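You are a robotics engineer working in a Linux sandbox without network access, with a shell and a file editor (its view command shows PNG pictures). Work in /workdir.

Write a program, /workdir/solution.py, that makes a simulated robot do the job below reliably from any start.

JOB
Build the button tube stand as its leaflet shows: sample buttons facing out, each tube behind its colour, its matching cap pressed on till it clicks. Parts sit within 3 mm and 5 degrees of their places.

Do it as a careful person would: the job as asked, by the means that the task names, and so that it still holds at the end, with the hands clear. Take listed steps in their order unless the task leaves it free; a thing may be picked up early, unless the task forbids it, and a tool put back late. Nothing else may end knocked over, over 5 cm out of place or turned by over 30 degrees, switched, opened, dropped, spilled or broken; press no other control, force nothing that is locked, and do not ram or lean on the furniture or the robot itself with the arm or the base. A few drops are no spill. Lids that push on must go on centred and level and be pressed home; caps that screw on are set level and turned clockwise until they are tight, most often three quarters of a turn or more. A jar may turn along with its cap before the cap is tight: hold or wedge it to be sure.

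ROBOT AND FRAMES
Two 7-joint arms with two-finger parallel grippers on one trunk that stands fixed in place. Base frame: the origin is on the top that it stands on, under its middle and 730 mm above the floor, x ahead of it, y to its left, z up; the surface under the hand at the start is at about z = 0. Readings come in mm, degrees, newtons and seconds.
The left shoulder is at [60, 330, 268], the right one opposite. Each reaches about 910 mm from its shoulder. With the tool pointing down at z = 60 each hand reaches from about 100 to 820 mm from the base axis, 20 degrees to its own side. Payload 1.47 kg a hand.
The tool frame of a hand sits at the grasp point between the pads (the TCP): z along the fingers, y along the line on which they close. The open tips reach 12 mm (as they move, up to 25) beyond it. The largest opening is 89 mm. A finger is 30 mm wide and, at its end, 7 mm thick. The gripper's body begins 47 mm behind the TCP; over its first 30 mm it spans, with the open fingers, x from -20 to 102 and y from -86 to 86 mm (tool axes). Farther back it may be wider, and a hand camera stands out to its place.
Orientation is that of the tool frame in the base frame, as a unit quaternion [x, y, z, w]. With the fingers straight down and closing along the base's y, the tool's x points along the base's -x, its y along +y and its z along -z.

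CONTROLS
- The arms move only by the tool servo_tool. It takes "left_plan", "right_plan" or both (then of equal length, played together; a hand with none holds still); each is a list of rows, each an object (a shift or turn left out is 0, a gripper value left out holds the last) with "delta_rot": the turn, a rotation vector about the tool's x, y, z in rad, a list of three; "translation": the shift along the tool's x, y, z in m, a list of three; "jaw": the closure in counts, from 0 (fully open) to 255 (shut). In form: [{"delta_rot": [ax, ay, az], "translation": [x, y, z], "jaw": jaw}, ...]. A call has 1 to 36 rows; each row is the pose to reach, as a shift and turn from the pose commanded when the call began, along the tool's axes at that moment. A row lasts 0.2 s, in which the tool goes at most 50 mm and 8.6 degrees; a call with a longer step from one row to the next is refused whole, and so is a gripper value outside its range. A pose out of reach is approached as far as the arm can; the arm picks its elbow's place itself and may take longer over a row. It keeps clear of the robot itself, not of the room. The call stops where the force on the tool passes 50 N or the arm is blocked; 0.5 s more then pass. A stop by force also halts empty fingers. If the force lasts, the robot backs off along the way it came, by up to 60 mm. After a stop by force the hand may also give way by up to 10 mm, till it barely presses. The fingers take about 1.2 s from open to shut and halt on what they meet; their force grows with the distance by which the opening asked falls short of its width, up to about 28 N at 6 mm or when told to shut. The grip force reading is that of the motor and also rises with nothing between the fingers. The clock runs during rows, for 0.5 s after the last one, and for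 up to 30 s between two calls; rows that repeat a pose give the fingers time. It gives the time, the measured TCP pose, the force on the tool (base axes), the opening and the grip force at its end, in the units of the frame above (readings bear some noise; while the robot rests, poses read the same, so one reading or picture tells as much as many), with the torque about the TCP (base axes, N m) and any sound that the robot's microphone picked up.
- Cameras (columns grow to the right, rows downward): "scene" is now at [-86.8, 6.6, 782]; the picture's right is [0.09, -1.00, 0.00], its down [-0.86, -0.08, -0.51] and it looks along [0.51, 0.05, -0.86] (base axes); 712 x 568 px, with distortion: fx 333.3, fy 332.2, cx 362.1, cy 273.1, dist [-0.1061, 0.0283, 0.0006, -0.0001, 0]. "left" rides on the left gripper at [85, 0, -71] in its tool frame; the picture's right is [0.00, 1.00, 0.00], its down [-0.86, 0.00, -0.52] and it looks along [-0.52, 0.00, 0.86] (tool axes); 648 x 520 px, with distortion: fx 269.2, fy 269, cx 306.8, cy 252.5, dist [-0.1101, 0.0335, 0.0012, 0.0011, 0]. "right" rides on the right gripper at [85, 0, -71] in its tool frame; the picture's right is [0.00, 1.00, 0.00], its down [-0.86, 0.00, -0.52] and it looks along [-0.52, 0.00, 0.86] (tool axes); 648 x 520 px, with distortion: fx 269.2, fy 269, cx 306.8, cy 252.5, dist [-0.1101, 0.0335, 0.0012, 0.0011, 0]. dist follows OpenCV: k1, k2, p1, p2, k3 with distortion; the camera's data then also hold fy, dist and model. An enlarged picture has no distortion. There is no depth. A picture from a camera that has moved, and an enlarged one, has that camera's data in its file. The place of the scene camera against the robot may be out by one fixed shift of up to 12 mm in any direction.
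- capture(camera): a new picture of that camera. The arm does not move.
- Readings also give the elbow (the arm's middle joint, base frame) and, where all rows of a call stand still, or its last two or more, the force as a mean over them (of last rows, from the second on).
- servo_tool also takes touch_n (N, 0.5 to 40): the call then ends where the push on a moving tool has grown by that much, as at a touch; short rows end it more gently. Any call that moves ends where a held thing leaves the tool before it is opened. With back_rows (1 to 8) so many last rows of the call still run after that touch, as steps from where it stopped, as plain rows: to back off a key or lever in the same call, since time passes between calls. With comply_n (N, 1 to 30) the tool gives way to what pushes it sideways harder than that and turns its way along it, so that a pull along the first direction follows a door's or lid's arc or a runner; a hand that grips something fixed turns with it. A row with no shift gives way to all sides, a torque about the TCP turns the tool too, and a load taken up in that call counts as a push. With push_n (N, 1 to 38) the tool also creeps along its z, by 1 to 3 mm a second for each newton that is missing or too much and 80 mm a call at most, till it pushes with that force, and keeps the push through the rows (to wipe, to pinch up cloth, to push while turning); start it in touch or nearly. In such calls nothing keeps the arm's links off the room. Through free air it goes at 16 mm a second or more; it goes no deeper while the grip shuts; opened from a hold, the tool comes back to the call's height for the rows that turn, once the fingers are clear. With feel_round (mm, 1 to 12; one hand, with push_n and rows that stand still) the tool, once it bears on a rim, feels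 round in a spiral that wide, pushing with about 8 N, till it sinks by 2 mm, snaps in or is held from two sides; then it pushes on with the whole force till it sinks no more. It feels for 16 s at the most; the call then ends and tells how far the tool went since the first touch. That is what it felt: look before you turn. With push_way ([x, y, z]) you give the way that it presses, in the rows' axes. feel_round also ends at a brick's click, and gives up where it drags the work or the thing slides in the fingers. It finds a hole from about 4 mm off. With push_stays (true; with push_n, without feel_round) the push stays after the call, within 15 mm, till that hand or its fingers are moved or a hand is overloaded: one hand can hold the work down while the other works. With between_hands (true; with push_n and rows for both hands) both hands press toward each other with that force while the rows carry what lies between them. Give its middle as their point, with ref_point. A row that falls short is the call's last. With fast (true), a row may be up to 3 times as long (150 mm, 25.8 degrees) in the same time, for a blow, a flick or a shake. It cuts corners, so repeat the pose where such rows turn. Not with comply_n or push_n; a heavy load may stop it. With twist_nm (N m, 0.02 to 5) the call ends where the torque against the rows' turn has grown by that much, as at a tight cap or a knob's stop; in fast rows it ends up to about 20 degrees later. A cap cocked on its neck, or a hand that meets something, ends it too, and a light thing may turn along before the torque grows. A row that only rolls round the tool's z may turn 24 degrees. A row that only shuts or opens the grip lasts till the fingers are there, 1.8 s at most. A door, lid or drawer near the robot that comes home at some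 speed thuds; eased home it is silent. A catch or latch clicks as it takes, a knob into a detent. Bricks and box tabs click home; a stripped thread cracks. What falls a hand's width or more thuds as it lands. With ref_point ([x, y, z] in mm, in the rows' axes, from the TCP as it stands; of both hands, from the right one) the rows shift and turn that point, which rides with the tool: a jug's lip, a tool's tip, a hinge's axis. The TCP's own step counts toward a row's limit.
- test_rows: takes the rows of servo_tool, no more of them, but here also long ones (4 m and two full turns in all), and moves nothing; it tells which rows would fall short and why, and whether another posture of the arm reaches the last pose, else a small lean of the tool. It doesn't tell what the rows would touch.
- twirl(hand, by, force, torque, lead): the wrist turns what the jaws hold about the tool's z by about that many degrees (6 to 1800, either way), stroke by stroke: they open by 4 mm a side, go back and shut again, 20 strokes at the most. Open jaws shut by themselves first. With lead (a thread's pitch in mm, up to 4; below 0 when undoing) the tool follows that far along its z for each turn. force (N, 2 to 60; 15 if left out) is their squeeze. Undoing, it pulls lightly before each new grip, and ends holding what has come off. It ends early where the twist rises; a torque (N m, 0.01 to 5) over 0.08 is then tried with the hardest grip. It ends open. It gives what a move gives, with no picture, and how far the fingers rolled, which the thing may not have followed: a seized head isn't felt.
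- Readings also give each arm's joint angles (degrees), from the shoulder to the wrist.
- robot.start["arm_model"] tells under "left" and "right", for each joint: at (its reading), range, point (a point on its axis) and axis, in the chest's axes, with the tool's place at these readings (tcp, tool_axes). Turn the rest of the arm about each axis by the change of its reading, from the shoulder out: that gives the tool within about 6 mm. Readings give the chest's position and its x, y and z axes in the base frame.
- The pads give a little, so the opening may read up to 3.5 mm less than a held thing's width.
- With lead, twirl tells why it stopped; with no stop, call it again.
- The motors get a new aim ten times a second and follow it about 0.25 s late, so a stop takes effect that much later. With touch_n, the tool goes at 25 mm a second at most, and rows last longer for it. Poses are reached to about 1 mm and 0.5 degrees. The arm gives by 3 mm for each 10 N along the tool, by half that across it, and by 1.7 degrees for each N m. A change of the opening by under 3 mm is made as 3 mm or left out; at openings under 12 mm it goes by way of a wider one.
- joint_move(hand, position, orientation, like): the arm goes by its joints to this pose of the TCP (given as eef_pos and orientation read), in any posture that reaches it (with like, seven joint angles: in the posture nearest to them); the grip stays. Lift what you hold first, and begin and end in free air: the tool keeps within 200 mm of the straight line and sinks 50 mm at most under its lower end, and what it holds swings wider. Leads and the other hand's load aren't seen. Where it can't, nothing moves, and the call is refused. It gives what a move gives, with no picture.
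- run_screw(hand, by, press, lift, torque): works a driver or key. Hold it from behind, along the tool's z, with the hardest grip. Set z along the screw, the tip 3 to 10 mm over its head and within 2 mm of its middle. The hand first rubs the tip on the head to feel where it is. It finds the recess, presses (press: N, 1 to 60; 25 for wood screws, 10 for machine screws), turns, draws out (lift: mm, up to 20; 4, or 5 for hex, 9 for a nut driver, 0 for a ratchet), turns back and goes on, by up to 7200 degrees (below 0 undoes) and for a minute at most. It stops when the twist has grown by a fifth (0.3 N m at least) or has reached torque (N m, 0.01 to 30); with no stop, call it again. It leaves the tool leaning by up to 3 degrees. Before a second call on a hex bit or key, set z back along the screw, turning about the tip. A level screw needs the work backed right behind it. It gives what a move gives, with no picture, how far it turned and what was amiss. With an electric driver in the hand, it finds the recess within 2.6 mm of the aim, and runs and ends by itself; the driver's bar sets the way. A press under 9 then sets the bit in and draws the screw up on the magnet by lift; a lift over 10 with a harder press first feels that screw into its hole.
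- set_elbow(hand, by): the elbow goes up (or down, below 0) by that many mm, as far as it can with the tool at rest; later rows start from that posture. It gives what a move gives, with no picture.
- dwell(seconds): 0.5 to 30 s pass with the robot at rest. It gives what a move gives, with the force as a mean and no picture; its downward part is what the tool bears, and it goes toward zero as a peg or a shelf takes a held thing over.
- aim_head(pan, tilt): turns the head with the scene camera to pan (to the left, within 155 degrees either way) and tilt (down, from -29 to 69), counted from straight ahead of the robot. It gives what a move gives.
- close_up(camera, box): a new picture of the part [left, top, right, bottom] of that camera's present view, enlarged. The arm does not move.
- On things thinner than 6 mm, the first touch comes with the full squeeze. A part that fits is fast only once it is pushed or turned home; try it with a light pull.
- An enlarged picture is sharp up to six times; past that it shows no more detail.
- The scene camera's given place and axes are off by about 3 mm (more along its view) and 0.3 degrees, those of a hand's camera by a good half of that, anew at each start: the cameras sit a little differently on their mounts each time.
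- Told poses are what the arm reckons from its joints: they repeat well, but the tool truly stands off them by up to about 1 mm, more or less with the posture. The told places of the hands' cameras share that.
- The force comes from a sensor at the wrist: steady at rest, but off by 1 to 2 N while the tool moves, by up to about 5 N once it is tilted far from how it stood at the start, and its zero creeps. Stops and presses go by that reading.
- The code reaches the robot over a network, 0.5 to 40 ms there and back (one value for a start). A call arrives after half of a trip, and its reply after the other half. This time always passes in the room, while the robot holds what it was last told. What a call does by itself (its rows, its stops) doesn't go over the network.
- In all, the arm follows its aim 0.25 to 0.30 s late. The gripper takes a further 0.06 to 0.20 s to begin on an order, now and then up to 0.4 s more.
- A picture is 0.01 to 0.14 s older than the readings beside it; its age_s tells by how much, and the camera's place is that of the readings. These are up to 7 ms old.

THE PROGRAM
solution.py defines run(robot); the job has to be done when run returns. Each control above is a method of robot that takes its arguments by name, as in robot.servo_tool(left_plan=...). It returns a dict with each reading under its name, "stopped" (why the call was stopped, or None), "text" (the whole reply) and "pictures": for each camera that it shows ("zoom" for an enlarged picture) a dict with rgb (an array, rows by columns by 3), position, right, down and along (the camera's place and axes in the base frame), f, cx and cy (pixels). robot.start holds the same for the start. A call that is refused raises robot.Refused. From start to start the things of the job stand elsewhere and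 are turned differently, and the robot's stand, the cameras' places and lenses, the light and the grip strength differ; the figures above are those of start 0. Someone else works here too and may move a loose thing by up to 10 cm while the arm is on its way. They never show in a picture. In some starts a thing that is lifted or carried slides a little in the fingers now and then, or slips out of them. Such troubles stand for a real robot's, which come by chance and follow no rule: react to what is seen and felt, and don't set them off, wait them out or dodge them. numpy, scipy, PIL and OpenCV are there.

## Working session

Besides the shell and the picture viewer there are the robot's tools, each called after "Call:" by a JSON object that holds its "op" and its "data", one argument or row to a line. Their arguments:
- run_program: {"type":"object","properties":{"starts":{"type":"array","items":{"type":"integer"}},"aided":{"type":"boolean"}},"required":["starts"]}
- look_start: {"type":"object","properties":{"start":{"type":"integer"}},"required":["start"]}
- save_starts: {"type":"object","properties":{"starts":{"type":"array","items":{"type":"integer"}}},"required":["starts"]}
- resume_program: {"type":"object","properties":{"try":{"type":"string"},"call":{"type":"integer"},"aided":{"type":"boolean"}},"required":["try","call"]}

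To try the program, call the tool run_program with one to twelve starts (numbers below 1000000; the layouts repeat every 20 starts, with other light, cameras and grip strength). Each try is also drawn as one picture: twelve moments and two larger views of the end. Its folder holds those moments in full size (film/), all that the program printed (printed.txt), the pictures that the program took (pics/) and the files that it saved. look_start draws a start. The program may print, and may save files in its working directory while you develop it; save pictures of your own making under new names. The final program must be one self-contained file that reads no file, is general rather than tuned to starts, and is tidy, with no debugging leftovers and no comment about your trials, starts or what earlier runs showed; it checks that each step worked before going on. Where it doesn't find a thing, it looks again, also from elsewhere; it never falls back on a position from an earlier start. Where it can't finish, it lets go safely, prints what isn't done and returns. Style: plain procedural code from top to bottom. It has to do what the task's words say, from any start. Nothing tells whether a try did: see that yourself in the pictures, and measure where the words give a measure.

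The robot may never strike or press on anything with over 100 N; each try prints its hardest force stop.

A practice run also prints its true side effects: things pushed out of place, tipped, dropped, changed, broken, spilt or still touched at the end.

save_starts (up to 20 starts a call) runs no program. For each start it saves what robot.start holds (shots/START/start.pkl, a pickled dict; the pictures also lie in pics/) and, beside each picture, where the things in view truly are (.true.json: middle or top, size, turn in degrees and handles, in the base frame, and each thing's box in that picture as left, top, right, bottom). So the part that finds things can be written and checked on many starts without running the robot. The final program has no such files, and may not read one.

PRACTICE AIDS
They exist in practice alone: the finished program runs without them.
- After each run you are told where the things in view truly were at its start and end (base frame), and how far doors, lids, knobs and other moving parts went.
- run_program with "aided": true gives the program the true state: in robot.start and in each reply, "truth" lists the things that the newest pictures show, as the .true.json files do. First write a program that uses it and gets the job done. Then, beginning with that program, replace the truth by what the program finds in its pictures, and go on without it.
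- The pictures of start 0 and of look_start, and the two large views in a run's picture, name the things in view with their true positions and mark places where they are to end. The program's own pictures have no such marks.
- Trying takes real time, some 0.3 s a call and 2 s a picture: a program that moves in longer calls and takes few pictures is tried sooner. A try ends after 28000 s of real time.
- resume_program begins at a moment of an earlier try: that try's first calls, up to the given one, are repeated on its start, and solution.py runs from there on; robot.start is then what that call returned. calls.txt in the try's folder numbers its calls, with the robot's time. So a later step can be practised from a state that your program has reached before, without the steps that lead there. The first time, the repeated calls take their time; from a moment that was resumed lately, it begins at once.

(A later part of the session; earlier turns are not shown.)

Call:
{"op": "run_program", "data": {
  "starts": [28,29,30,31,32,33,34,35,36,37],
  "aided": true
}}

```text
start 28: the program ran to its end; ended at 1098 s after 623 calls; force stops 0; side effects: none; picture: runs/028_start28/film.png
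truly, at the start (base frame, mm): holed plate middle [355.0, 0.0, 26.0], turned -90.0 degrees; sample strip middle [438.0, 0.0, 31.0], turned -90.0 degrees; end piece middle [220.0, 245.0, 45.0], turned -90.0 degrees; end piece middle [220.0, -245.0, 45.0], turned -90.0 degrees; orange button tube middle [365.0, 295.0, 54.0], turned -90.0 degrees; pink button tube middle [300.0, 225.0, 54.0], turned -90.0 degrees; purple button tube middle [430.0, 295.0, 54.0], turned -90.0 degrees; blue button tube middle [309.0, 371.0, 54.0], turned -36.0 degrees; teal button tube middle [365.0, 365.0, 54.0], turned -90.0 degrees; white button tube middle [300.0, 295.0, 54.0], turned -90.0 degrees; black button tube middle [365.0, 225.0, 54.0], turned -90.0 degrees; orange tube cap middle [300.0, -295.0, 19.0], turned -90.0 degrees; pink tube cap middle [382.0, -350.0, 19.0], turned 99.0 degrees; purple tube cap middle [365.0, -225.0, 19.0], turned -90.0 degrees; blue tube cap middle [448.0, -278.0, 19.0], turned 62.0 degrees; teal tube cap middle [300.0, -225.0, 19.0], turned -90.0 degrees
truly, at the end (base frame, mm): holed plate middle [252.0, -5.0, 78.0], turned -90.0 degrees; sample strip middle [203.0, -5.0, 41.0], turned -90.0 degrees; end piece middle [253.0, 148.0, 56.0], turned -90.0 degrees; end piece middle [251.0, -158.0, 56.0], turned -90.0 degrees; orange button tube middle [253.0, 115.0, 64.0], turned -94.0 degrees; pink button tube middle [4.0, 83.0, 14.0], turned -85.0 degrees; purple button tube middle [252.0, 35.0, 64.0], turned -102.0 degrees; blue button tube middle [252.0, -5.0, 64.0], turned -77.0 degrees; teal button tube middle [252.0, -44.0, 64.0], turned -91.0 degrees; white button tube middle [252.0, -86.0, 64.0], turned -22.0 degrees; black button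 tube middle [252.0, -125.0, 64.0], turned 15.0 degrees; orange tube cap middle [300.0, -295.0, 19.0], turned -90.0 degrees; pink tube cap middle [382.0, -350.0, 19.0], turned 99.0 degrees; purple tube cap middle [252.0, 35.0, 107.0], turned 176.0 degrees; blue tube cap middle [252.0, -5.0, 107.0], turned -36.0 degrees; teal tube cap middle [300.0, -225.0, 19.0], turned -90.0 degrees
FAILED pink tube

start 29: the program ran to its end; ended at 1636 s after 849 calls; force stops 0; side effects: none; picture: runs/028_start29/film.png
truly, at the start (base frame, mm): holed plate middle [355.0, 0.0, 26.0], turned -90.0 degrees; sample strip middle [438.0, 0.0, 31.0], turned -90.0 degrees; end piece middle [220.0, 245.0, 45.0], turned -90.0 degrees; end piece middle [220.0, -245.0, 45.0], turned -90.0 degrees; orange button tube middle [365.0, 295.0, 54.0], turned -90.0 degrees; pink button tube middle [300.0, 225.0, 54.0], turned -90.0 degrees; purple button tube middle [430.0, 295.0, 54.0], turned -90.0 degrees; blue button tube middle [300.0, 365.0, 54.0], turned -90.0 degrees; teal button tube middle [365.0, 365.0, 54.0], turned -90.0 degrees; white button tube middle [300.0, 295.0, 54.0], turned -90.0 degrees; black button tube middle [365.0, 225.0, 54.0], turned -90.0 degrees; orange tube cap middle [300.0, -295.0, 19.0], turned -90.0 degrees; pink tube cap middle [365.0, -365.0, 19.0], turned -90.0 degrees; purple tube cap middle [365.0, -225.0, 19.0], turned -90.0 degrees; blue tube cap middle [447.0, -299.0, 19.0], turned -86.0 degrees; teal tube cap middle [300.0, -225.0, 19.0], turned -90.0 degrees
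truly, at the end (base frame, mm): holed plate middle [252.0, -6.0, 78.0], turned -90.0 degrees; sample strip middle [204.0, -6.0, 41.0], turned -90.0 degrees; end piece middle [252.0, 148.0, 56.0], turned -90.0 degrees; end piece middle [253.0, -158.0, 56.0], turned -90.0 degrees; orange button tube middle [322.0, 332.0, 23.0], turned -161.0 degrees; pink button tube middle [48.0, 114.0, 14.0], turned 117.0 degrees; purple button tube middle [252.0, 35.0, 64.0], turned 171.0 degrees; blue button tube middle [253.0, -6.0, 64.0], turned -97.0 degrees; teal button tube middle [253.0, -45.0, 64.0], turned -97.0 degrees; white button tube middle [253.0, -86.0, 64.0], turned -99.0 degrees; black button tube middle [252.0, -125.0, 64.0], turned 35.0 degrees; orange tube cap middle [300.0, -295.0, 19.0], turned -90.0 degrees; pink tube cap middle [365.0, -365.0, 19.0], turned -90.0 degrees; purple tube cap middle [339.0, -69.0, 19.0], turned -96.0 degrees; blue tube cap middle [253.0, -6.0, 107.0], turned -88.0 degrees; teal tube cap middle [300.0, -225.0, 19.0], turned -90.0 degrees
FAILED pink tube
FAILED orange tube
FAILED purple cap

start 30: the program ran to its end; ended at 1360 s after 717 calls; force stops 0; side effects: none; picture: runs/028_start30/film.png
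truly, at the start (base frame, mm): holed plate middle [405.0, -100.0, 26.0], turned -90.0 degrees; sample strip middle [488.0, -100.0, 31.0], turned -90.0 degrees; end piece middle [270.0, 145.0, 45.0], turned -90.0 degrees; end piece middle [270.0, -345.0, 45.0], turned -90.0 degrees; orange button tube middle [415.0, 195.0, 54.0], turned -90.0 degrees; pink button tube middle [350.0, 125.0, 54.0], turned -90.0 degrees; purple button tube middle [480.0, 195.0, 54.0], turned -90.0 degrees; blue button tube middle [350.0, 265.0, 54.0], turned -90.0 degrees; teal button tube middle [415.0, 265.0, 54.0], turned -90.0 degrees; white button tube middle [350.0, 195.0, 54.0], turned -90.0 degrees; black button tube middle [415.0, 125.0, 54.0], turned -90.0 degrees; orange tube cap middle [359.0, -390.0, 19.0], turned -33.0 degrees; pink tube cap middle [415.0, -465.0, 19.0], turned -90.0 degrees; purple tube cap middle [415.0, -325.0, 19.0], turned -90.0 degrees; blue tube cap middle [480.0, -395.0, 19.0], turned -90.0 degrees; teal tube cap middle [350.0, -325.0, 19.0], turned -90.0 degrees
truly, at the end (base frame, mm): holed plate middle [304.0, -105.0, 78.0], turned -90.0 degrees; sample strip middle [254.0, -106.0, 41.0], turned -90.0 degrees; end piece middle [302.0, 48.0, 56.0], turned -89.0 degrees; end piece middle [305.0, -258.0, 56.0], turned -89.0 degrees; orange button tube middle [303.0, 16.0, 64.0], turned -94.0 degrees; pink button tube middle [303.0, -24.0, 64.0], turned -16.0 degrees; purple button tube middle [304.0, -64.0, 64.0], turned -102.0 degrees; blue button tube middle [304.0, -105.0, 64.0], turned -89.0 degrees; teal button tube middle [304.0, -145.0, 64.0], turned -94.0 degrees; white button tube middle [304.0, -186.0, 64.0], turned -81.0 degrees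; black button tube middle [354.0, 3.0, 23.0], turned -180.0 degrees; orange tube cap middle [359.0, -390.0, 19.0], turned -33.0 degrees; pink tube cap middle [415.0, -465.0, 19.0], turned -90.0 degrees; purple tube cap middle [304.0, -65.0, 107.0], turned -106.0 degrees; blue tube cap middle [304.0, -105.0, 107.0], turned -166.0 degrees; teal tube cap middle [350.0, -325.0, 19.0], turned -90.0 degrees
FAILED black tube

start 31: the program ran to its end; ended at 1255 s after 679 calls; force stops 0; side effects: none; picture: runs/028_start31/film.png
truly, at the start (base frame, mm): holed plate middle [405.0, -200.0, 26.0], turned -90.0 degrees; sample strip middle [488.0, -200.0, 31.0], turned -90.0 degrees; end piece middle [270.0, 45.0, 45.0], turned -90.0 degrees; end piece middle [270.0, -445.0, 45.0], turned -90.0 degrees; orange button tube middle [415.0, 95.0, 54.0], turned -90.0 degrees; pink button tube middle [350.0, 25.0, 54.0], turned -90.0 degrees; purple button tube middle [480.0, 95.0, 54.0], turned -90.0 degrees; blue button tube middle [350.0, 165.0, 54.0], turned -90.0 degrees; teal button tube middle [415.0, 165.0, 54.0], turned -90.0 degrees; white button tube middle [350.0, 95.0, 54.0], turned -90.0 degrees; black button tube middle [415.0, 25.0, 54.0], turned -90.0 degrees; orange tube cap middle [350.0, -495.0, 19.0], turned -90.0 degrees; pink tube cap middle [431.0, -575.0, 19.0], turned 59.0 degrees; purple tube cap middle [415.0, -425.0, 19.0], turned -90.0 degrees; blue tube cap middle [480.0, -495.0, 19.0], turned -90.0 degrees; teal tube cap middle [350.0, -425.0, 19.0], turned -90.0 degrees
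truly, at the end (base frame, mm): holed plate middle [304.0, -204.0, 78.0], turned -90.0 degrees; sample strip middle [254.0, -204.0, 41.0], turned -90.0 degrees; end piece middle [302.0, -51.0, 56.0], turned -90.0 degrees; end piece middle [304.0, -357.0, 56.0], turned -90.0 degrees; orange button tube middle [393.0, -81.0, 23.0], turned 90.0 degrees; pink button tube middle [303.0, -124.0, 64.0], turned -32.0 degrees; purple button tube middle [304.0, -164.0, 64.0], turned -106.0 degrees; blue button tube middle [303.0, -204.0, 64.0], turned -98.0 degrees; teal button tube middle [303.0, -243.0, 64.0], turned -156.0 degrees; white button tube middle [304.0, -283.0, 64.0], turned -101.0 degrees; black button tube middle [304.0, -323.0, 64.0], turned -97.0 degrees; orange tube cap middle [350.0, -495.0, 19.0], turned -90.0 degrees; pink tube cap middle [431.0, -575.0, 19.0], turned 59.0 degrees; purple tube cap middle [304.0, -164.0, 107.0], turned 169.0 degrees; blue tube cap middle [303.0, -204.0, 107.0], turned 136.0 degrees; teal tube cap middle [350.0, -425.0, 19.0], turned -90.0 degrees
FAILED orange tube

start 32: the program ran to its end; ended at 1219 s after 686 calls; force stops 0; side effects: none; picture: runs/028_start32/film.png
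truly, at the start (base frame, mm): holed plate middle [405.0, -200.0, 26.0], turned -90.0 degrees; sample strip middle [488.0, -200.0, 31.0], turned -90.0 degrees; end piece middle [270.0, 45.0, 45.0], turned -90.0 degrees; end piece middle [270.0, -445.0, 45.0], turned -90.0 degrees; orange button tube middle [415.0, 95.0, 54.0], turned -90.0 degrees; pink button tube middle [350.0, 25.0, 54.0], turned -90.0 degrees; purple button tube middle [480.0, 95.0, 54.0], turned -90.0 degrees; blue button tube middle [350.0, 165.0, 54.0], turned -90.0 degrees; teal button tube middle [415.0, 165.0, 54.0], turned -90.0 degrees; white button tube middle [350.0, 95.0, 54.0], turned -90.0 degrees; black button tube middle [415.0, 25.0, 54.0], turned -90.0 degrees; orange tube cap middle [350.0, -495.0, 19.0], turned -90.0 degrees; pink tube cap middle [415.0, -565.0, 19.0], turned -90.0 degrees; purple tube cap middle [401.0, -430.0, 19.0], turned -167.0 degrees; blue tube cap middle [480.0, -495.0, 19.0], turned -90.0 degrees; teal tube cap middle [345.0, -411.0, 19.0], turned -99.0 degrees
truly, at the end (base frame, mm): holed plate middle [302.0, -205.0, 78.0], turned -90.0 degrees; sample strip middle [254.0, -206.0, 41.0], turned -90.0 degrees; end piece middle [302.0, -53.0, 56.0], turned -90.0 degrees; end piece middle [303.0, -359.0, 56.0], turned -90.0 degrees; orange button tube middle [302.0, -86.0, 64.0], turned -100.0 degrees; pink button tube middle [302.0, -126.0, 64.0], turned -88.0 degrees; purple button tube middle [303.0, -166.0, 64.0], turned -126.0 degrees; blue button tube middle [302.0, -206.0, 64.0], turned -170.0 degrees; teal button tube middle [303.0, -245.0, 64.0], turned -104.0 degrees; white button tube middle [303.0, -286.0, 64.0], turned -96.0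 degrees; black button tube middle [303.0, -325.0, 64.0], turned -91.0 degrees; orange tube cap middle [350.0, -495.0, 19.0], turned -90.0 degrees; pink tube cap middle [415.0, -565.0, 19.0], turned -90.0 degrees; purple tube cap middle [537.0, -375.0, 20.0], turned -159.0 degrees; blue tube cap middle [302.0, -206.0, 107.0], turned 168.0 degrees; teal tube cap middle [345.0, -411.0, 19.0], turned -99.0 degrees
FAILED purple cap

start 33: the program ran to its end; ended at 1522 s after 744 calls; force stops 0; side effects: none; picture: runs/028_start33/film.png
truly, at the start (base frame, mm): holed plate middle [355.0, 0.0, 26.0], turned -90.0 degrees; sample strip middle [438.0, 0.0, 31.0], turned -90.0 degrees; end piece middle [220.0, 245.0, 45.0], turned -90.0 degrees; end piece middle [220.0, -245.0, 45.0], turned -90.0 degrees; orange button tube middle [365.0, 295.0, 54.0], turned -90.0 degrees; pink button tube middle [300.0, 225.0, 54.0], turned -90.0 degrees; purple button tube middle [430.0, 295.0, 54.0], turned -90.0 degrees; blue button tube middle [300.0, 365.0, 54.0], turned -90.0 degrees; teal button tube middle [365.0, 365.0, 54.0], turned -90.0 degrees; white button tube middle [300.0, 295.0, 54.0], turned -90.0 degrees; black button tube middle [365.0, 225.0, 54.0], turned -90.0 degrees; orange tube cap middle [300.0, -295.0, 19.0], turned -90.0 degrees; pink tube cap middle [365.0, -365.0, 19.0], turned -90.0 degrees; purple tube cap middle [374.0, -242.0, 19.0], turned 166.0 degrees; blue tube cap middle [439.0, -284.0, 19.0], turned -36.0 degrees; teal tube cap middle [300.0, -225.0, 19.0], turned -90.0 degrees
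truly, at the end (base frame, mm): holed plate middle [252.0, -4.0, 78.0], turned -90.0 degrees; sample strip middle [204.0, -5.0, 41.0], turned -90.0 degrees; end piece middle [252.0, 149.0, 56.0], turned -90.0 degrees; end piece middle [253.0, -157.0, 56.0], turned -90.0 degrees; orange button tube middle [253.0, 116.0, 64.0], turned -91.0 degrees; pink button tube middle [254.0, 186.0, 23.0], turned -96.0 degrees; purple button tube middle [253.0, 35.0, 64.0], turned -91.0 degrees; blue button tube middle [326.0, 308.0, 23.0], turned -158.0 degrees; teal button tube middle [253.0, -44.0, 64.0], turned -87.0 degrees; white button tube middle [254.0, -83.0, 64.0], turned -172.0 degrees; black button tube middle [253.0, -123.0, 64.0], turned -98.0 degrees; orange tube cap middle [300.0, -295.0, 19.0], turned -90.0 degrees; pink tube cap middle [365.0, -365.0, 19.0], turned -90.0 degrees; purple tube cap middle [343.0, -68.0, 19.0], turned 159.0 degrees; blue tube cap middle [439.0, -284.0, 19.0], turned -36.0 degrees; teal tube cap middle [300.0, -225.0, 19.0], turned -90.0 degrees
FAILED blue tube
FAILED pink tube
FAILED purple cap

start 34: the program ran to its end; ended at 1239 s after 674 calls; force stops 0; side effects: none; picture: runs/028_start34/film.png
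truly, at the start (base frame, mm): holed plate middle [355.0, 0.0, 26.0], turned -90.0 degrees; sample strip middle [438.0, 0.0, 31.0], turned -90.0 degrees; end piece middle [220.0, 245.0, 45.0], turned -90.0 degrees; end piece middle [220.0, -245.0, 45.0], turned -90.0 degrees; orange button tube middle [365.0, 295.0, 54.0], turned -90.0 degrees; pink button tube middle [300.0, 225.0, 54.0], turned -90.0 degrees; purple button tube middle [430.0, 295.0, 54.0], turned -90.0 degrees; blue button tube middle [312.0, 365.0, 54.0], turned 165.0 degrees; teal button tube middle [380.0, 384.0, 54.0], turned -56.0 degrees; white button tube middle [300.0, 295.0, 54.0], turned -90.0 degrees; black button tube middle [365.0, 225.0, 54.0], turned -90.0 degrees; orange tube cap middle [300.0, -295.0, 19.0], turned -90.0 degrees; pink tube cap middle [365.0, -365.0, 19.0], turned -90.0 degrees; purple tube cap middle [365.0, -225.0, 19.0], turned -90.0 degrees; blue tube cap middle [430.0, -295.0, 19.0], turned -90.0 degrees; teal tube cap middle [300.0, -225.0, 19.0], turned -90.0 degrees
truly, at the end (base frame, mm): holed plate middle [254.0, -5.0, 78.0], turned -90.0 degrees; sample strip middle [205.0, -6.0, 41.0], turned -90.0 degrees; end piece middle [254.0, 147.0, 56.0], turned -90.0 degrees; end piece middle [253.0, -159.0, 56.0], turned -90.0 degrees; orange button tube middle [254.0, 115.0, 64.0], turned -99.0 degrees; pink button tube middle [254.0, 74.0, 64.0], turned -52.0 degrees; purple button tube middle [254.0, 34.0, 64.0], turned -99.0 degrees; blue button tube middle [254.0, -6.0, 64.0], turned 78.0 degrees; teal button tube middle [254.0, -46.0, 64.0], turned -64.0 degrees; white button tube middle [253.0, -85.0, 64.0], turned 167.0 degrees; black button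 tube middle [253.0, -126.0, 64.0], turned -102.0 degrees; orange tube cap middle [300.0, -295.0, 19.0], turned -90.0 degrees; pink tube cap middle [365.0, -365.0, 19.0], turned -90.0 degrees; purple tube cap middle [254.0, 34.0, 107.0], turned -104.0 degrees; blue tube cap middle [254.0, -6.0, 107.0], turned 143.0 degrees; teal tube cap middle [300.0, -225.0, 19.0], turned -90.0 degrees

start 35: the program ran to its end; ended at 986 s after 579 calls; force stops 0; side effects: none; picture: runs/028_start35/film.png
truly, at the start (base frame, mm): holed plate middle [355.0, 0.0, 26.0], turned -90.0 degrees; sample strip middle [438.0, 0.0, 31.0], turned -90.0 degrees; end piece middle [220.0, 245.0, 45.0], turned -90.0 degrees; end piece middle [220.0, -245.0, 45.0], turned -90.0 degrees; orange button tube middle [365.0, 295.0, 54.0], turned -90.0 degrees; pink button tube middle [300.0, 225.0, 54.0], turned -90.0 degrees; purple button tube middle [430.0, 295.0, 54.0], turned -90.0 degrees; blue button tube middle [300.0, 365.0, 54.0], turned -90.0 degrees; teal button tube middle [365.0, 365.0, 54.0], turned -90.0 degrees; white button tube middle [300.0, 295.0, 54.0], turned -90.0 degrees; black button tube middle [365.0, 225.0, 54.0], turned -90.0 degrees; orange tube cap middle [300.0, -295.0, 19.0], turned -90.0 degrees; pink tube cap middle [365.0, -365.0, 19.0], turned -90.0 degrees; purple tube cap middle [373.0, -222.0, 19.0], turned -117.0 degrees; blue tube cap middle [441.0, -310.0, 19.0], turned -9.0 degrees; teal tube cap middle [300.0, -225.0, 19.0], turned -90.0 degrees
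truly, at the end (base frame, mm): holed plate middle [254.0, -3.0, 78.0], turned -90.0 degrees; sample strip middle [205.0, -3.0, 41.0], turned -90.0 degrees; end piece middle [254.0, 150.0, 56.0], turned -90.0 degrees; end piece middle [254.0, -156.0, 56.0], turned -90.0 degrees; orange button tube middle [254.0, 118.0, 64.0], turned -104.0 degrees; pink button tube middle [253.0, 77.0, 64.0], turned -93.0 degrees; purple button tube middle [254.0, 37.0, 64.0], turned -94.0 degrees; blue button tube middle [254.0, -3.0, 64.0], turned 155.0 degrees; teal button tube middle [254.0, -43.0, 64.0], turned -67.0 degrees; white button tube middle [254.0, -83.0, 64.0], turned -43.0 degrees; black button tube middle [253.0, -123.0, 64.0], turned -93.0 degrees; orange tube cap middle [300.0, -295.0, 19.0], turned -90.0 degrees; pink tube cap middle [365.0, -365.0, 19.0], turned -90.0 degrees; purple tube cap middle [254.0, 37.0, 107.0], turned -146.0 degrees; blue tube cap middle [254.0, -3.0, 107.0], turned -97.0 degrees; teal tube cap middle [300.0, -225.0, 19.0], turned -90.0 degrees

start 36: the program ran to its end; ended at 1060 s after 579 calls; force stops 0; side effects: none; picture: runs/028_start36/film.png
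truly, at the start (base frame, mm): holed plate middle [405.0, -150.0, 26.0], turned -90.0 degrees; sample strip middle [488.0, -150.0, 31.0], turned -90.0 degrees; end piece middle [270.0, 95.0, 45.0], turned -90.0 degrees; end piece middle [270.0, -395.0, 45.0], turned -90.0 degrees; orange button tube middle [415.0, 145.0, 54.0], turned -90.0 degrees; pink button tube middle [350.0, 75.0, 54.0], turned -90.0 degrees; purple button tube middle [480.0, 145.0, 54.0], turned -90.0 degrees; blue button tube middle [350.0, 215.0, 54.0], turned -90.0 degrees; teal button tube middle [415.0, 215.0, 54.0], turned -90.0 degrees; white button tube middle [350.0, 145.0, 54.0], turned -90.0 degrees; black button tube middle [415.0, 75.0, 54.0], turned -90.0 degrees; orange tube cap middle [350.0, -445.0, 19.0], turned -90.0 degrees; pink tube cap middle [415.0, -515.0, 19.0], turned -90.0 degrees; purple tube cap middle [402.0, -361.0, 19.0], turned 75.0 degrees; blue tube cap middle [480.0, -445.0, 19.0], turned -90.0 degrees; teal tube cap middle [350.0, -375.0, 19.0], turned -90.0 degrees
truly, at the end (base frame, mm): holed plate middle [304.0, -154.0, 78.0], turned -90.0 degrees; sample strip middle [255.0, -155.0, 41.0], turned -90.0 degrees; end piece middle [303.0, -1.0, 56.0], turned -90.0 degrees; end piece middle [304.0, -307.0, 56.0], turned -90.0 degrees; orange button tube middle [303.0, -34.0, 64.0], turned -92.0 degrees; pink button tube middle [357.0, -80.0, 23.0], turned -178.0 degrees; purple button tube middle [304.0, -114.0, 64.0], turned -100.0 degrees; blue button tube middle [304.0, -155.0, 64.0], turned -91.0 degrees; teal button tube middle [303.0, -194.0, 64.0], turned -88.0 degrees; white button tube middle [303.0, -233.0, 64.0], turned 161.0 degrees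; black button tube middle [304.0, -273.0, 64.0], turned -97.0 degrees; orange tube cap middle [350.0, -445.0, 19.0], turned -90.0 degrees; pink tube cap middle [415.0, -515.0, 19.0], turned -90.0 degrees; purple tube cap middle [304.0, -114.0, 107.0], turned 12.0 degrees; blue tube cap middle [304.0, -155.0, 107.0], turned -106.0 degrees; teal tube cap middle [350.0, -375.0, 19.0], turned -90.0 degrees
FAILED pink tube

start 37: the program ran to its end; ended at 1032 s after 577 calls; force stops 1, the hardest at 50 N; side effects: none; picture: runs/028_start37/film.png
truly, at the start (base frame, mm): holed plate middle [355.0, 0.0, 26.0], turned -90.0 degrees; sample strip middle [438.0, 0.0, 31.0], turned -90.0 degrees; end piece middle [220.0, 245.0, 45.0], turned -90.0 degrees; end piece middle [220.0, -245.0, 45.0], turned -90.0 degrees; orange button tube middle [365.0, 295.0, 54.0], turned -90.0 degrees; pink button tube middle [300.0, 225.0, 54.0], turned -90.0 degrees; purple button tube middle [430.0, 295.0, 54.0], turned -90.0 degrees; blue button tube middle [300.0, 365.0, 54.0], turned -90.0 degrees; teal button tube middle [365.0, 365.0, 54.0], turned -90.0 degrees; white button tube middle [300.0, 295.0, 54.0], turned -90.0 degrees; black button tube middle [365.0, 225.0, 54.0], turned -90.0 degrees; orange tube cap middle [300.0, -295.0, 19.0], turned -90.0 degrees; pink tube cap middle [365.0, -365.0, 19.0], turned -90.0 degrees; purple tube cap middle [365.0, -225.0, 19.0], turned -90.0 degrees; blue tube cap middle [430.0, -295.0, 19.0], turned -90.0 degrees; teal tube cap middle [300.0, -225.0, 19.0], turned -90.0 degrees
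truly, at the end (base frame, mm): holed plate middle [252.0, -5.0, 78.0], turned -90.0 degrees; sample strip middle [203.0, -6.0, 41.0], turned -90.0 degrees; end piece middle [251.0, 148.0, 56.0], turned -90.0 degrees; end piece middle [253.0, -158.0, 56.0], turned -90.0 degrees; orange button tube middle [252.0, 114.0, 64.0], turned -103.0 degrees; pink button tube middle [252.0, 74.0, 64.0], turned -64.0 degrees; purple button tube middle [252.0, 34.0, 64.0], turned -123.0 degrees; blue button tube middle [252.0, -6.0, 64.0], turned -102.0 degrees; teal button tube middle [252.0, -45.0, 64.0], turned -104.0 degrees; white button tube middle [253.0, -85.0, 64.0], turned -95.0 degrees; black button tube middle [253.0, -126.0, 64.0], turned -103.0 degrees; orange tube cap middle [300.0, -295.0, 19.0], turned -90.0 degrees; pink tube cap middle [365.0, -364.0, 19.0], turned -90.0 degrees; purple tube cap middle [252.0, 34.0, 107.0], turned -178.0 degrees; blue tube cap middle [252.0, -6.0, 107.0], turned -101.0 degrees; teal tube cap middle [300.0, -225.0, 19.0], turned -90.0 degrees
```

```bash
cd /workdir; python dev/lg.py runs/028_start* | sed 's/ e\[0,0,0\]//g' | cut -c1-520
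```

```text
#### runs/028_start28
purple tube: DROP x S0.50@[374,193,54] e[-1,0,0] t0.0/0 S0.50@[375,193,54] t0.0/0 OK
pink tube: DROP x S0.17@[190,71,59] e[186,-12,45] t151.5/90 S0.15@[206,75,45] e[202,-8,31] t20.8/90 S0.14@[192,72,77] e[188,-11,63] t159.5/90 S0.14@[202,75,54] e[198,-8,40] t21.0/90 S0.12@[197,71,72] e[193,-12,58] t21.0/90
black tube: DROP x S0.60@[381,7,23] e[-1,0,0] t90.0/90 S0.52@[384,8,23] e[2,1,0] t90.0/90 HO:True HO:True <<REFUSd>> OK
white tube: DROP x S0.54@[320,257,23] e[0,2,0] t90.0/90 HO:False S0.51@[324,254,23] t90.0/90 HO:True OK
blue cap: DROP x S0.75@[381,-166,20] e[-1,0,1] t180.0/180 S0.74@[381,-166,20] e[-1,0,1] t180.0/180 HO:True OK
purple cap: DROP x S0.72@[340,-57,18] e[0,0,-1] t2.4/0 S0.71@[340,-57,19] t0.0/0 OK
#### runs/028_start29
purple tube: DROP x S0.50@[430,296,54] e[1,1,0] t0.0/0 SLIP x S0.48@[407,250,54] t0.0/0 OK
pink tube: DROP x S0.18@[105,129,41] e[57,15,27] t42.7/90 S0.15@[206,75,47] e[158,-39,33] t21.0/90 S0.15@[113,132,52] e[65,18,38] t137.5/90 S0.17@[106,155,42] e[58,41,28] t48.6/90 S0.16@[102,151,43] e[54,37,29] t131.7/90
orange tube: DROP x S0.42@[329,323,24] e[2,1,1] t90.6/90 HO:False S0.46@[327,329,24] e[0,2,0] t89.2/90 HO:False S0.51@[325,330,24] e[-1,4,1] t89.5/90 HO:False S0.46@[326,328,24] e[0,1,1] t89.5/90 HO:False S0.49@[325,328,24] e[0,2,1] t89.8/90 HO:False S0.51@[323,335,24] e[0,5,1] t89.9/90 HO:False S0.47@[322,338,24] e[-1,5,1] t88.4/90 HO:False S0.48@[321,337,24] e[-1,5,1] t87.7/90
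black tube: DROP x S0.59@[388,28,23] t90.0/90 S0.55@[388,28,21] e[0,0,-2] t91.7/90 HO:True HO:True <<REFUSd>> OK
blue cap: DROP x S0.93@[447,-298,18] e[0,1,-1] t0.0/0 OK
purple cap: DROP x S0.71@[339,-68,19] e[0,1,0] t0.0/0 S0.75@[339,-68,19] e[0,1,0] t0.0/0 PICKFAIL S0.89@[339,-68,18] e[0,1,-1] t0.2/0 PICKFAIL S0.86@[339,-68,18] e[0,1,-1] t0.3/0 PICKFAIL S0.89@[339,-68,18] e[0,1,-1] t0.5/0 PICKFAIL S0.88@[339,-68,19] e[0,1,0] t0.7/0 PICKFAIL S0.88@[339,-68,18] e[0,1,-1] t0.7/0 PICKFAIL S0.89@[339,-68,18] e[0,1,-1] t0.7/0 PICKFAIL S0.89@[339,-68,18] e[0,1,-1] t0.5/0
#### runs/028_start30
end piece: RIM OK
purple tube: DROP x S0.30@[469,144,74] e[-12,-51,20] t42.6/0 S0.45@[480,196,54] e[-1,1,0] t0.0/0 S0.50@[481,195,54] t0.0/0 OK
pink tube: DROP x S0.66@[420,50,23] e[1,2,0] t90.0/90 S0.62@[420,49,23] e[1,1,0] t90.0/90 HO:True HO:True OK
black tube: DROP x S0.49@[354,5,23] e[0,2,0] t90.0/90 S0.46@[354,5,23] e[0,2,0] t90.0/90 PICKFAIL S0.56@[354,3,23] t90.0/90 PICKFAIL S0.55@[354,3,23] t89.9/90 PICKFAIL S0.54@[354,3,23] t89.9/90 PICKFAIL S0.47@[354,3,23] t90.3/90 PICKFAIL S0.50@[354,4,23] e[0,1,0] t90.2/90 PICKFAIL S0.56@[354,5,23] e[0,2,0] t90.3/90 PICKFAIL S0.55@[354,5,23] e[0,2,0] t90.1/90
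white tube: DROP x S0.18@[184,-307,144] e[-101,-534,121] t9.6/90 S0.37@[287,226,23] e[2,-1,0] t90.0/90 S0.52@[286,227,23] e[1,0,0] t90.0/90 HO:True OK
blue cap: DROP x S0.88@[479,-395,17] e[0,0,-2] t0.1/0 SLIP x S0.73@[452,-325,19] e[-1,0,0] t0.0/0 OK
purple cap: DROP x S0.73@[395,-141,20] e[0,1,1] t180.0/180 S0.71@[395,-141,20] e[0,1,1] t180.0/180 HO:True OK
#### runs/028_start31
purple tube: DROP x S0.44@[477,71,43] e[-3,-23,-11] t137.8/0 S0.44@[480,96,54] e[0,2,0] t0.0/0 OK
pink tube: DROP x S0.32@[107,-107,13] e[0,0,-1] t90.8/90 S0.28@[109,-107,23] e[2,0,9] t90.0/90 S0.28@[111,-106,14] e[4,1,0] t89.3/90 S0.34@[111,-107,14] e[4,0,0] t89.3/90 HO:True HO:True OK
orange tube: DROP x S0.49@[392,-41,21] e[0,1,-2] t90.8/90 S0.49@[393,-41,21] e[1,1,-2] t89.5/90 PICKFAIL S0.58@[392,-41,20] e[0,1,-3] t89.1/90 PICKFAIL S0.61@[391,-41,20] e[-1,1,-3] t88.5/90 PICKFAIL S0.58@[391,-41,20] e[-1,1,-3] t88.3/90 PICKFAIL S0.59@[391,-41,20] e[-1,1,-3] t87.9/90 PICKFAIL S0.59@[392,-41,20] e[0,1,-3] t87.5/90 PICKFAIL S0.60@[392,-41,20] e[0,1,-3] t87.5/90 PICKFAIL S0.56@[392,-41,20] e[0,1,-3] t87.9/90
teal tube: DROP x S0.64@[494,13,21] e[-1,3,-2] t89.7/90 S0.58@[494,11,21] e[-1,1,-2] t90.0/90 HO:True OK
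blue cap: DROP x S0.69@[398,-252,19] e[0,1,0] t0.0/0 S0.72@[398,-252,19] e[0,1,0] t0.0/0 OK
purple cap: notrack:cap PICKFAIL S0.66@[466,-495,19] t0.0/0 S0.62@[466,-495,19] t0.0/0 DROP x S0.72@[466,-496,18] e[0,0,-1] t0.4/0 OK
#### runs/028_start32
blue tube: DROP x S0.52@[359,-57,54] e[-1,1,0] t0.0/0 S0.53@[359,-58,54] e[-1,0,0] t0.0/0 OK
purple tube: DROP x S0.50@[393,-66,23] e[-1,1,0] t90.0/90 S0.41@[393,-66,23] e[-1,1,0] t90.0/90 PICKFAIL S0.50@[394,-67,23] t91.4/90 PICKFAIL S0.51@[394,-67,23] t92.0/90 HO:True OK
white tube: DROP x S0.50@[350,97,54] e[0,1,0] t0.0/0 OK
teal tube: DROP x S0.65@[402,81,54] e[-1,1,0] t0.0/0 S0.56@[402,81,54] e[-1,1,0] t0.0/0 OK
blue cap: DROP x S0.71@[415,-374,20] e[0,0,1] t180.0/180 S0.71@[415,-374,20] e[0,0,1] t180.0/180 HO:True <<470 lstopped (left hand): the arm was blocked; the commanded pose>> x S0.72@[435,-289,25] e[0,0,-1] t26.6/28 OK
purple cap: DROP SLIP x S0.69@[419,-367,20] e[0,0,1] t180.0/180 HO:True <<553 lstopped (left hand): the arm was blocked; the commanded pose>> x SLIP S0.47@[538,-376,17] e[1,-1,-3] t147.2/136 S0.60@[536,-375,19] e[-1,0,-1] t133.6/136 PICKFAIL S0.70@[536,-375,19] e[-1,0,-1] t133.8/136 PICKFAIL S0.71@[536,-375,18] e[-1,0,-2] t133.8/136 PICKFAIL S0.70@[537,-375,18] e[0,0,-2] t133.8/136 PICKFAIL S0.69@[536,-375,18] e[-1,0,-2] t134.1/136 PICKFAIL S0.68@[536,-375,18] e[-1,0,-2] t134.3/136 PICKFAIL S0.71@[536,-375,18] e[-1
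#### runs/028_start33
blue tube: DROP x S0.38@[334,285,28] e[9,-23,5] t110.0/90 S0.55@[326,306,23] e[1,-2,0] t90.0/90 PICKFAIL S0.62@[326,306,23] e[1,-2,0] t89.7/90 PICKFAIL S0.62@[326,306,22] e[1,-2,0] t89.4/90 PICKFAIL S0.62@[326,306,22] e[1,-2,-1] t89.4/90 PICKFAIL S0.62@[326,306,22] e[1,-2,0] t89.6/90 PICKFAIL S0.60@[325,307,22] e[0,-1,-1] t90.0/90 PICKFAIL S0.60@[325,307,23] e[0,-1,0] t89.7/90 PICKFAIL S0.62@[325,308,23] t90.1/90
pink tube: DROP x S0.45@[254,186,21] e[0,0,-2] t91.7/90 S0.48@[253,186,22] e[-1,0,-1] t91.5/90 PICKFAIL S0.61@[253,186,22] e[-1,0,-1] t91.4/90 PICKFAIL S0.61@[253,186,22] e[-1,0,-1] t91.2/90 PICKFAIL S0.60@[253,186,22] e[-1,0,-1] t91.3/90 PICKFAIL S0.60@[253,186,22] e[-1,0,-1] t91.3/90 PICKFAIL S0.61@[253,186,22] e[-1,0,-1] t91.1/90 PICKFAIL S0.60@[253,186,22] e[-1,0,-1] t91.1/90 PICKFAIL S0.60@[253,186,23] e[-1,0,0] t91.1/90
white tube: DROP x S0.45@[313,-9,54] t0.0/0 S0.47@[313,-9,54] t0.0/0 OK
teal tube: DROP x S0.54@[358,313,54] e[0,1,0] t0.0/0 OK
purple cap: DROP x S0.66@[342,-67,19] e[-1,1,0] t0.0/0 S0.70@[342,-67,19] e[-1,1,0] t0.0/0 PICKFAIL S0.85@[343,-68,17] e[0,0,-2] t0.2/0 PICKFAIL S0.85@[343,-68,18] e[0,0,-1] t0.6/0 PICKFAIL S0.82@[343,-68,17] e[0,0,-2] t0.4/0 PICKFAIL S0.84@[343,-67,17] e[0,1,-2] t0.3/0 PICKFAIL S0.85@[343,-68,18] e[0,0,-1] t0.4/0 PICKFAIL S0.84@[343,-68,17] e[0,0,-2] t0.3/0 PICKFAIL S0.85@[343,-68,17] e[0,0,-2] t0.4/0
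#### runs/028_start34
end piece: RIM OK
blue tube: DROP x S0.49@[315,134,54] t0.0/0 S0.54@[315,134,54] t0.0/0 OK
purple tube: DROP x S0.34@[431,295,54] e[-1,0,0] t0.0/0 S0.51@[432,295,54] t0.0/0 OK
pink tube: SLIP x S0.60@[276,274,23] e[-1,2,0] t90.0/90 PICKFAIL S0.66@[277,273,23] e[0,1,0] t89.6/90 HO:True OK
orange tube: DROP x S0.52@[366,295,54] t0.0/0 OK
white tube: DROP x S0.51@[281,234,23] e[-1,2,0] t90.0/90 HO:False S0.47@[300,189,23] e[-1,1,0] t90.0/90 notrack:tube PICKFAIL S0.51@[355,145,23] e[-1,1,0] t90.0/90 S0.50@[354,145,23] e[-2,1,0] t90.0/90 HO:False S0.49@[359,148,23] e[-1,-1,0] t90.0/90 HO:True OK
teal tube: SLIP x S0.60@[368,313,54] e[-1,0,0] t0.0/0 OK
blue cap: DROP x S0.80@[334,-20,19] e[-1,0,0] t0.0/0 S0.74@[334,-20,19] e[-1,0,0] t0.0/0 OK
purple cap: DROP x S0.71@[350,-64,19] e[-1,0,0] t0.0/0 S0.71@[350,-64,19] e[-1,0,0] t0.0/0 OK
#### runs/028_start35
end piece: RIM OK
blue tube: DROP x S0.59@[439,191,23] t90.0/90 S0.62@[439,191,23] t90.0/90 HO:True OK
black tube: DROP x S0.20@[218,-250,58] e[-149,-479,4] t7.8/0 S0.62@[366,229,54] e[-1,0,0] t0.0/0 S0.70@[367,229,54] t0.0/0 OK
white tube: DROP x S0.51@[301,296,54] e[0,1,0] t0.0/0 SLIP HO:False S0.50@[314,201,54] t0.0/0 HO:True HO:True OK
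teal tube: DROP x S0.56@[415,373,23] e[3,0,0] t90.0/90 HO:True HO:True OK
blue cap: DROP x S0.81@[335,-19,19] e[-1,0,0] t0.0/0 S0.74@[335,-19,19] e[-1,0,0] t0.0/0 OK
purple cap: DROP x S0.70@[364,-175,19] e[-1,0,0] t0.0/0 OK
#### runs/028_start36
end piece: RIM OK
purple tube: DROP x S0.31@[476,114,49] e[-5,-31,-5] t42.5/0 S0.49@[481,145,54] t0.0/0 OK
pink tube: DROP x S0.55@[358,-81,23] e[1,-1,0] t90.0/90 PICKFAIL S0.69@[358,-81,23] e[2,-1,0] t89.7/90 PICKFAIL S0.71@[359,-81,23] e[2,-1,0] t89.7/90 PICKFAIL S0.72@[359,-80,23] e[2,0,0] t90.5/90 PICKFAIL S0.75@[359,-80,23] e[2,0,0] t90.5/90 PICKFAIL S0.74@[359,-80,23] e[2,0,0] t90.4/90 PICKFAIL S0.74@[358,-80,23] e[1,0,0] t89.6/90 PICKFAIL S0.73@[359,-80,23] e[2,0,0] t89.6/90
white tube: DROP x S0.55@[356,31,54] e[-1,0,0] t1.0/0 S0.53@[357,31,54] t0.0/0 OK
teal tube: DROP x S0.64@[403,136,54] t0.0/0 S0.55@[404,137,54] e[1,1,0] t0.0/0 OK
blue cap: DROP x S0.75@[475,-425,19] t0.0/0 OK
purple cap: DROP x S0.76@[402,-361,19] t0.0/0 S0.71@[402,-361,19] t0.0/0 OK
#### runs/028_start37
purple tube: DROP x S0.46@[404,199,23] t90.0/90 S0.46@[405,199,23] e[1,0,0] t90.0/90 HO:True SLIP HO:False <<REFUSd>> <<REFUSd>> <<176 rstopped in row 11 (right hand): the force on the tool passed>> S0.42@[342,-36,23] e[1,2,0] t90.0/90 HO:True OK
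pink tube: DROP x S0.62@[392,137,23] t90.0/90 S0.61@[392,136,24] e[0,-1,0] t90.5/90 HO:True OK
orange tube: DROP x S0.48@[367,296,54] t0.0/0 S0.50@[367,295,54] e[0,-1,0] t0.0/0 OK
black tube: DROP x S0.22@[221,-39,60] e[-143,-265,6] t89.4/0 S0.59@[365,225,54] e[1,-1,0] t0.0/0 S0.69@[365,225,54] e[1,-1,0] t0.0/0 OK
blue cap: DROP x S0.77@[423,-254,19] e[1,0,0] t0.0/0 OK
purple cap: DROP x S0.66@[319,36,19] e[0,-1,0] t0.0/0 OK
```

```bash
cd /workdir; cat > dev/blk.sh <<'E'
# blk run 'part name' marker n
awk -v p="== $2" 'index($0,p)==1{on=1;next} /^== /{on=0} on' runs/$1/log.txt | grep -v ' pic ' | awk -v m="$3" -v n="$4" -v k="${5:-1}" 'index($0,m){c++; if(c==k) s=1} s&&n-->0' | sed 's/np.float64//g; s/the commanded pose is now the measured one//; s/array//g; s/stopped in row/STOP/; s/the force on the tool changed by as much/touch/; s/  */ /g' | cut -c1-170
E
for a in "028_start29|purple cap" "028_start31|orange tube" "028_start33|blue tube" ; do echo "#### $a"; bash dev/blk.sh "${a%|*}" "${a#*|}" "   grip" 11; done; echo; bash dev/blk.sh 028_start29 "orange tube" "   grip" 26
```

```text
#### 028_start29|purple cap
 grip (True, 44, (0.0), (-6.8))
 695 r 1320.1 joint at [338.4 -67.7 205.2] hd 98.8 ln 0.2 F [0.8, 0.4, -0.3] w 88.5 J [ 42 -15 1 137 0 59 124] 
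 696 r 1321.2 servo at [339.1 -68.6 154.6] hd 98.8 ln 0.1 F [0.4, 0.3, -0.3] w 44.5 J [ 42 -11 2 142 0 49 124] 
 697 r 1325.1 servo at [339. -68.3 70.6] hd 98.8 ln 0.1 F [0.2, 0.1, -0.4] w 44.5 J [ 41 0 2 146 0 33 125] {'touch_n': 6} 
 track purple cap sup 0.78 moved [-0.22 -0.11 -0.03] err [-0.35 0.57 -0.03] yaw 0.00 tilt 0.0/0
 699 r 1326.1 servo at [339.2 -68.2 71. ] hd 98.8 ln 0.2 F [0.1, 0.3, -0.2] w 44.5 J [ 41 0 2 146 0 33 125] 
 700 r 1328.0 servo at [339.4 -68.6 45.3] hd 98.8 ln 0.0 F [0.5, 0.5, -0.4] w 44.5 J [ 41 4 2 147 0 28 125] {'touch_n': 6} STOP 1 (right hand): the force on the tool chan
 701 r 1328.8 servo at [337. -68.6 70.3] hd 98.8 ln 0.2 F [0.4, -0.1, -0.1] w 44.5 J [ 41 0 3 147 0 33 125] 
 !! pick purple cap False
 !! take purple cap False
 702 r 1330.5 servo at [337.7 -68.2 205.7] hd 98.8 ln 0.2 F [0.4, 0.7, -0.4] w 44.5 J [ 40 -16 4 137 1 58 124] 
#### 028_start31|orange tube
 grip (False, (42.0), (12.6), (5.3))
 325 r 584.8 joint at [407.2 -65. 204.8] hd 180.1 ln 26.6 F [0.9, 0.2, 0.2] w 88.8 J [ 42 -12 -13 139 30 44 8] 
 326 r 586.5 servo at [407.2 -65.7 155.5] hd 180.1 ln 26.7 F [0.8, 0.5, 0.1] w 42.4 J [ 43 -7 -13 142 37 38 1] 
 327 r 590.5 servo at [407.4 -64.9 69. ] hd 180.1 ln 26.7 F [0.9, 0.4, 0.1] w 42.4 J [ 44 6 -12 142 57 29 -18] {'touch_n': 6} 
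 track orange tube sup 0.67 moved [-0.34 0.47 0.09] err [ 0.27 1.51 -2.3 ] yaw 0.00 tilt 89.4/90
 329 r 591.9 servo at [406.4 -65. 68.9] hd 180.1 ln 26.7 F [0.7, 0.5, 0.1] w 42.4 J [ 44 6 -11 143 57 29 -18] 
 330 r 594.0 servo at [406. -50.8 42.2] hd 179.6 ln 26.7 F [0.5, 0.8, 1.4] w 42.0 J [ 44 12 -9 140 65 26 -24] {'touch_n': 6} STOP 1 (right hand): the force on the tool ch
 331 r 594.8 servo at [406.7 -65.4 68.8] hd 179.5 ln 26.7 F [0.8, 0.4, 0.1] w 42.4 J [ 43 6 -11 143 57 28 -18] 
 !! pick orange tube False
 !! take orange tube False
 332 r 596.2 servo at [407.4 -65.5 154.6] hd 179.5 ln 26.7 F [1.0, 0.5, 0.0] w 42.4 J [ 41 -7 -12 142 38 37 1] 
#### 028_start33|blue tube
 grip (False, (42.0), (0.0), (-16.9))
 133 l 237.1 joint at [331.3 292.6 205. ] hd 112.2 ln 0.1 F [0.2, -0.3, 0.0] w 87.8 J [ 8 -40 0 155 0 65 -60] 
 134 l 238.3 servo at [330.3 292.9 154.8] hd 112.3 ln 0.1 F [0.1, -0.3, 0.0] w 42.0 J [ 8 -35 -1 161 -1 55 -59] 
 135 l 240.6 servo at [331.7 293. 123.1] hd 112.3 ln 0.1 F [-0.1, -0.4, 0.8] w 41.6 J [ 9 -31 -1 164 -1 47 -59] {'touch_n': 6} STOP 2 (left hand): touch 
 !! pick blue tube False
 !! take blue tube False
 136 l 241.6 servo at [330.8 292.9 154.9] hd 112.3 ln 0.1 F [0.2, -0.6, -0.1] w 41.6 J [ 9 -35 -1 161 -1 54 -59] 
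 137 l 244.0 servo at [280.2 -3.8 219.8] hd 180.0 ln 0.2 F [0.3, -0.4, -0.1] w 88.9 J [ 8 -18 45 131 14 63 45] 
 track holed plate sup 0.88 moved [-0.15 0.04 0. ] err [-0.68 0.14 0. ] yaw 0.34 tilt 0.0/0
 139 l 247.3 servo at [324.7 271.6 219.4] hd 90.2 ln 0.2 F [0.2, -0.5, -0.1] w 88.9 J [ 18 -41 -4 153 -3 68 -75] 
 141 l 250.4 servo at [361.1 306.6 220.6] hd 180.1 ln 0.1 F [0.0, -0.5, 0.0] w 88.9 J [ -5 -34 8 148 5 65 0] 

 grip (False, (32.76045611846669), (1.7), (-16.3))
 301 r 529.6 joint at [304.7 340.4 205.1] hd 287.1 ln 20.7 F [0.3, 0.3, -0.3] w 88.5 J [ 79 44 -6 62 -15 64 -27] 
 302 r 531.6 servo at [304.1 341.5 155.2] hd 287.4 ln 20.7 F [0.4, 0.5, 0.2] w 33.1 J [ 79 46 -6 67 -16 57 -25] 
 303 r 535.5 servo at [303.5 340.7 72.1] hd 287.5 ln 21.2 F [0.4, 0.8, 0.1] w 33.1 J [ 79 51 -7 71 -18 48 -22] {'touch_n': 6} 
 track orange tube sup 0.74 moved [-1.47 0.36 -0. ] err [0.15 1.68 0.53] yaw 0.00 tilt 89.4/90
 305 r 536.7 servo at [302.2 341.7 72. ] hd 287.5 ln 21.1 F [0.5, 0.4, 0.0] w 33.1 J [ 79 51 -6 71 -18 48 -21] 
 306 r 538.6 servo at [313.7 344.8 41.1] hd 287.8 ln 21.0 F [0.4, 0.1, 2.6] w 33.1 J [ 78 56 -6 69 -18 46 -22] {'touch_n': 6} 
 307 r 539.8 servo at [313.4 345.3 40.4] hd 287.8 ln 21.0 F [-0.6, 0.3, 3.1] w 27.4 J [ 78 56 -6 69 -18 46 -22] 
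 by_top False
 308 r 542.0 servo at [316.1 341.4 253.5] hd 288.7 ln 20.9 F [2.3, -3.1, -19.6] w 27.4 J [ 77 50 -4 43 -16 78 -31] 
 !! hand_over False
 !! take orange tube False
 309 r 544.4 servo at [313.1 349.8 198.7] hd 287.8 ln 21.0 F [0.1, 0.3, -0.4] w 27.4 J [ 82 48 -13 58 -8 64 -31] 
 310 r 551.7 servo at [313.2 349.8 40.5] hd 287.8 ln 20.9 F [0.1, 0.3, 0.8] w 27.4 J [ 83 58 -14 67 -8 46 -27] {'touch_n': 5} STOP 9 (right hand): the force on the tool c
 311 r 552.8 servo at [313.2 349.9 41.3] hd 287.8 ln 21.0 F [0.8, -0.2, 2.0] w 42.2 J [ 83 58 -14 67 -8 46 -26] 
 312 r 554.8 servo at [297.8 345. 83.3] hd 287.8 ln 20.9 F [0.2, 0.4, 0.1] w 42.2 J [ 84 51 -14 70 -9 48 -26] 
 313 r 556.3 servo at [297.1 344.8 205.2] hd 287.8 ln 20.9 F [0.2, 0.3, -0.3] w 42.2 J [ 83 45 -13 62 -9 64 -30] 
 314 r 559.2 joint at [ 299.5 -449.9 330.1] hd 269.8 ln 0.1 F [0.5, 0.1, -0.2] w 42.2 J [ -27 -42 0 135 0 86 -117] 
 315 l 563.3 joint at [281.4 -5.4 219.9] hd 180.1 ln 0.4 F [0.0, 0.1, -0.6] w 87.8 J [ 54 -12 2 131 0 61 56] 
 316 l 564.1 servo at [281.6 -5.2 220.1] hd 180.1 ln 0.3 F [0.1, 0.1, -0.6] w 87.8 J [ 54 -12 2 131 0 61 56] 
 track holed plate sup 0.87 moved [ 0.11 -0.03 -0. ] err [0.17 0.25 0. ] yaw 0.24 tilt 0.0/0
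 318 l 567.4 servo at [327.4 294.1 219.9] hd 89.6 ln 0.5 F [0.2, -0.7, -0.7] w 87.8 J [ 51 -51 -36 152 -27 76 -56] 
 320 l 570.4 servo at [362.5 328.8 220.7] hd 180.5 ln 0.4 F [0.2, -0.9, -0.7] w 87.8 J [ 29 -37 -25 148 -16 67 15] 
 322 l 573.4 servo at [326.3 363.6 220.2] hd 270.2 ln 0.4 F [0.2, -0.3, -0.8] w 87.8 J [ 4 -42 -9 153 -7 69 90] 
 324 l 578.2 joint at [299.7 450.3 330.4] hd 90.2 ln 0.1 F [0.0, -0.4, -0.8] w 87.8 J [ -27 -41 0 135 0 86 -117] 
 search orange tube merit 0.46 (([327.49, 328.59, 23.5 ]), ([ -89.21, -9.17, -163.03])) err [0.49 1.59 0.5 ] yaw 0.00 tilt 89.2/90
```

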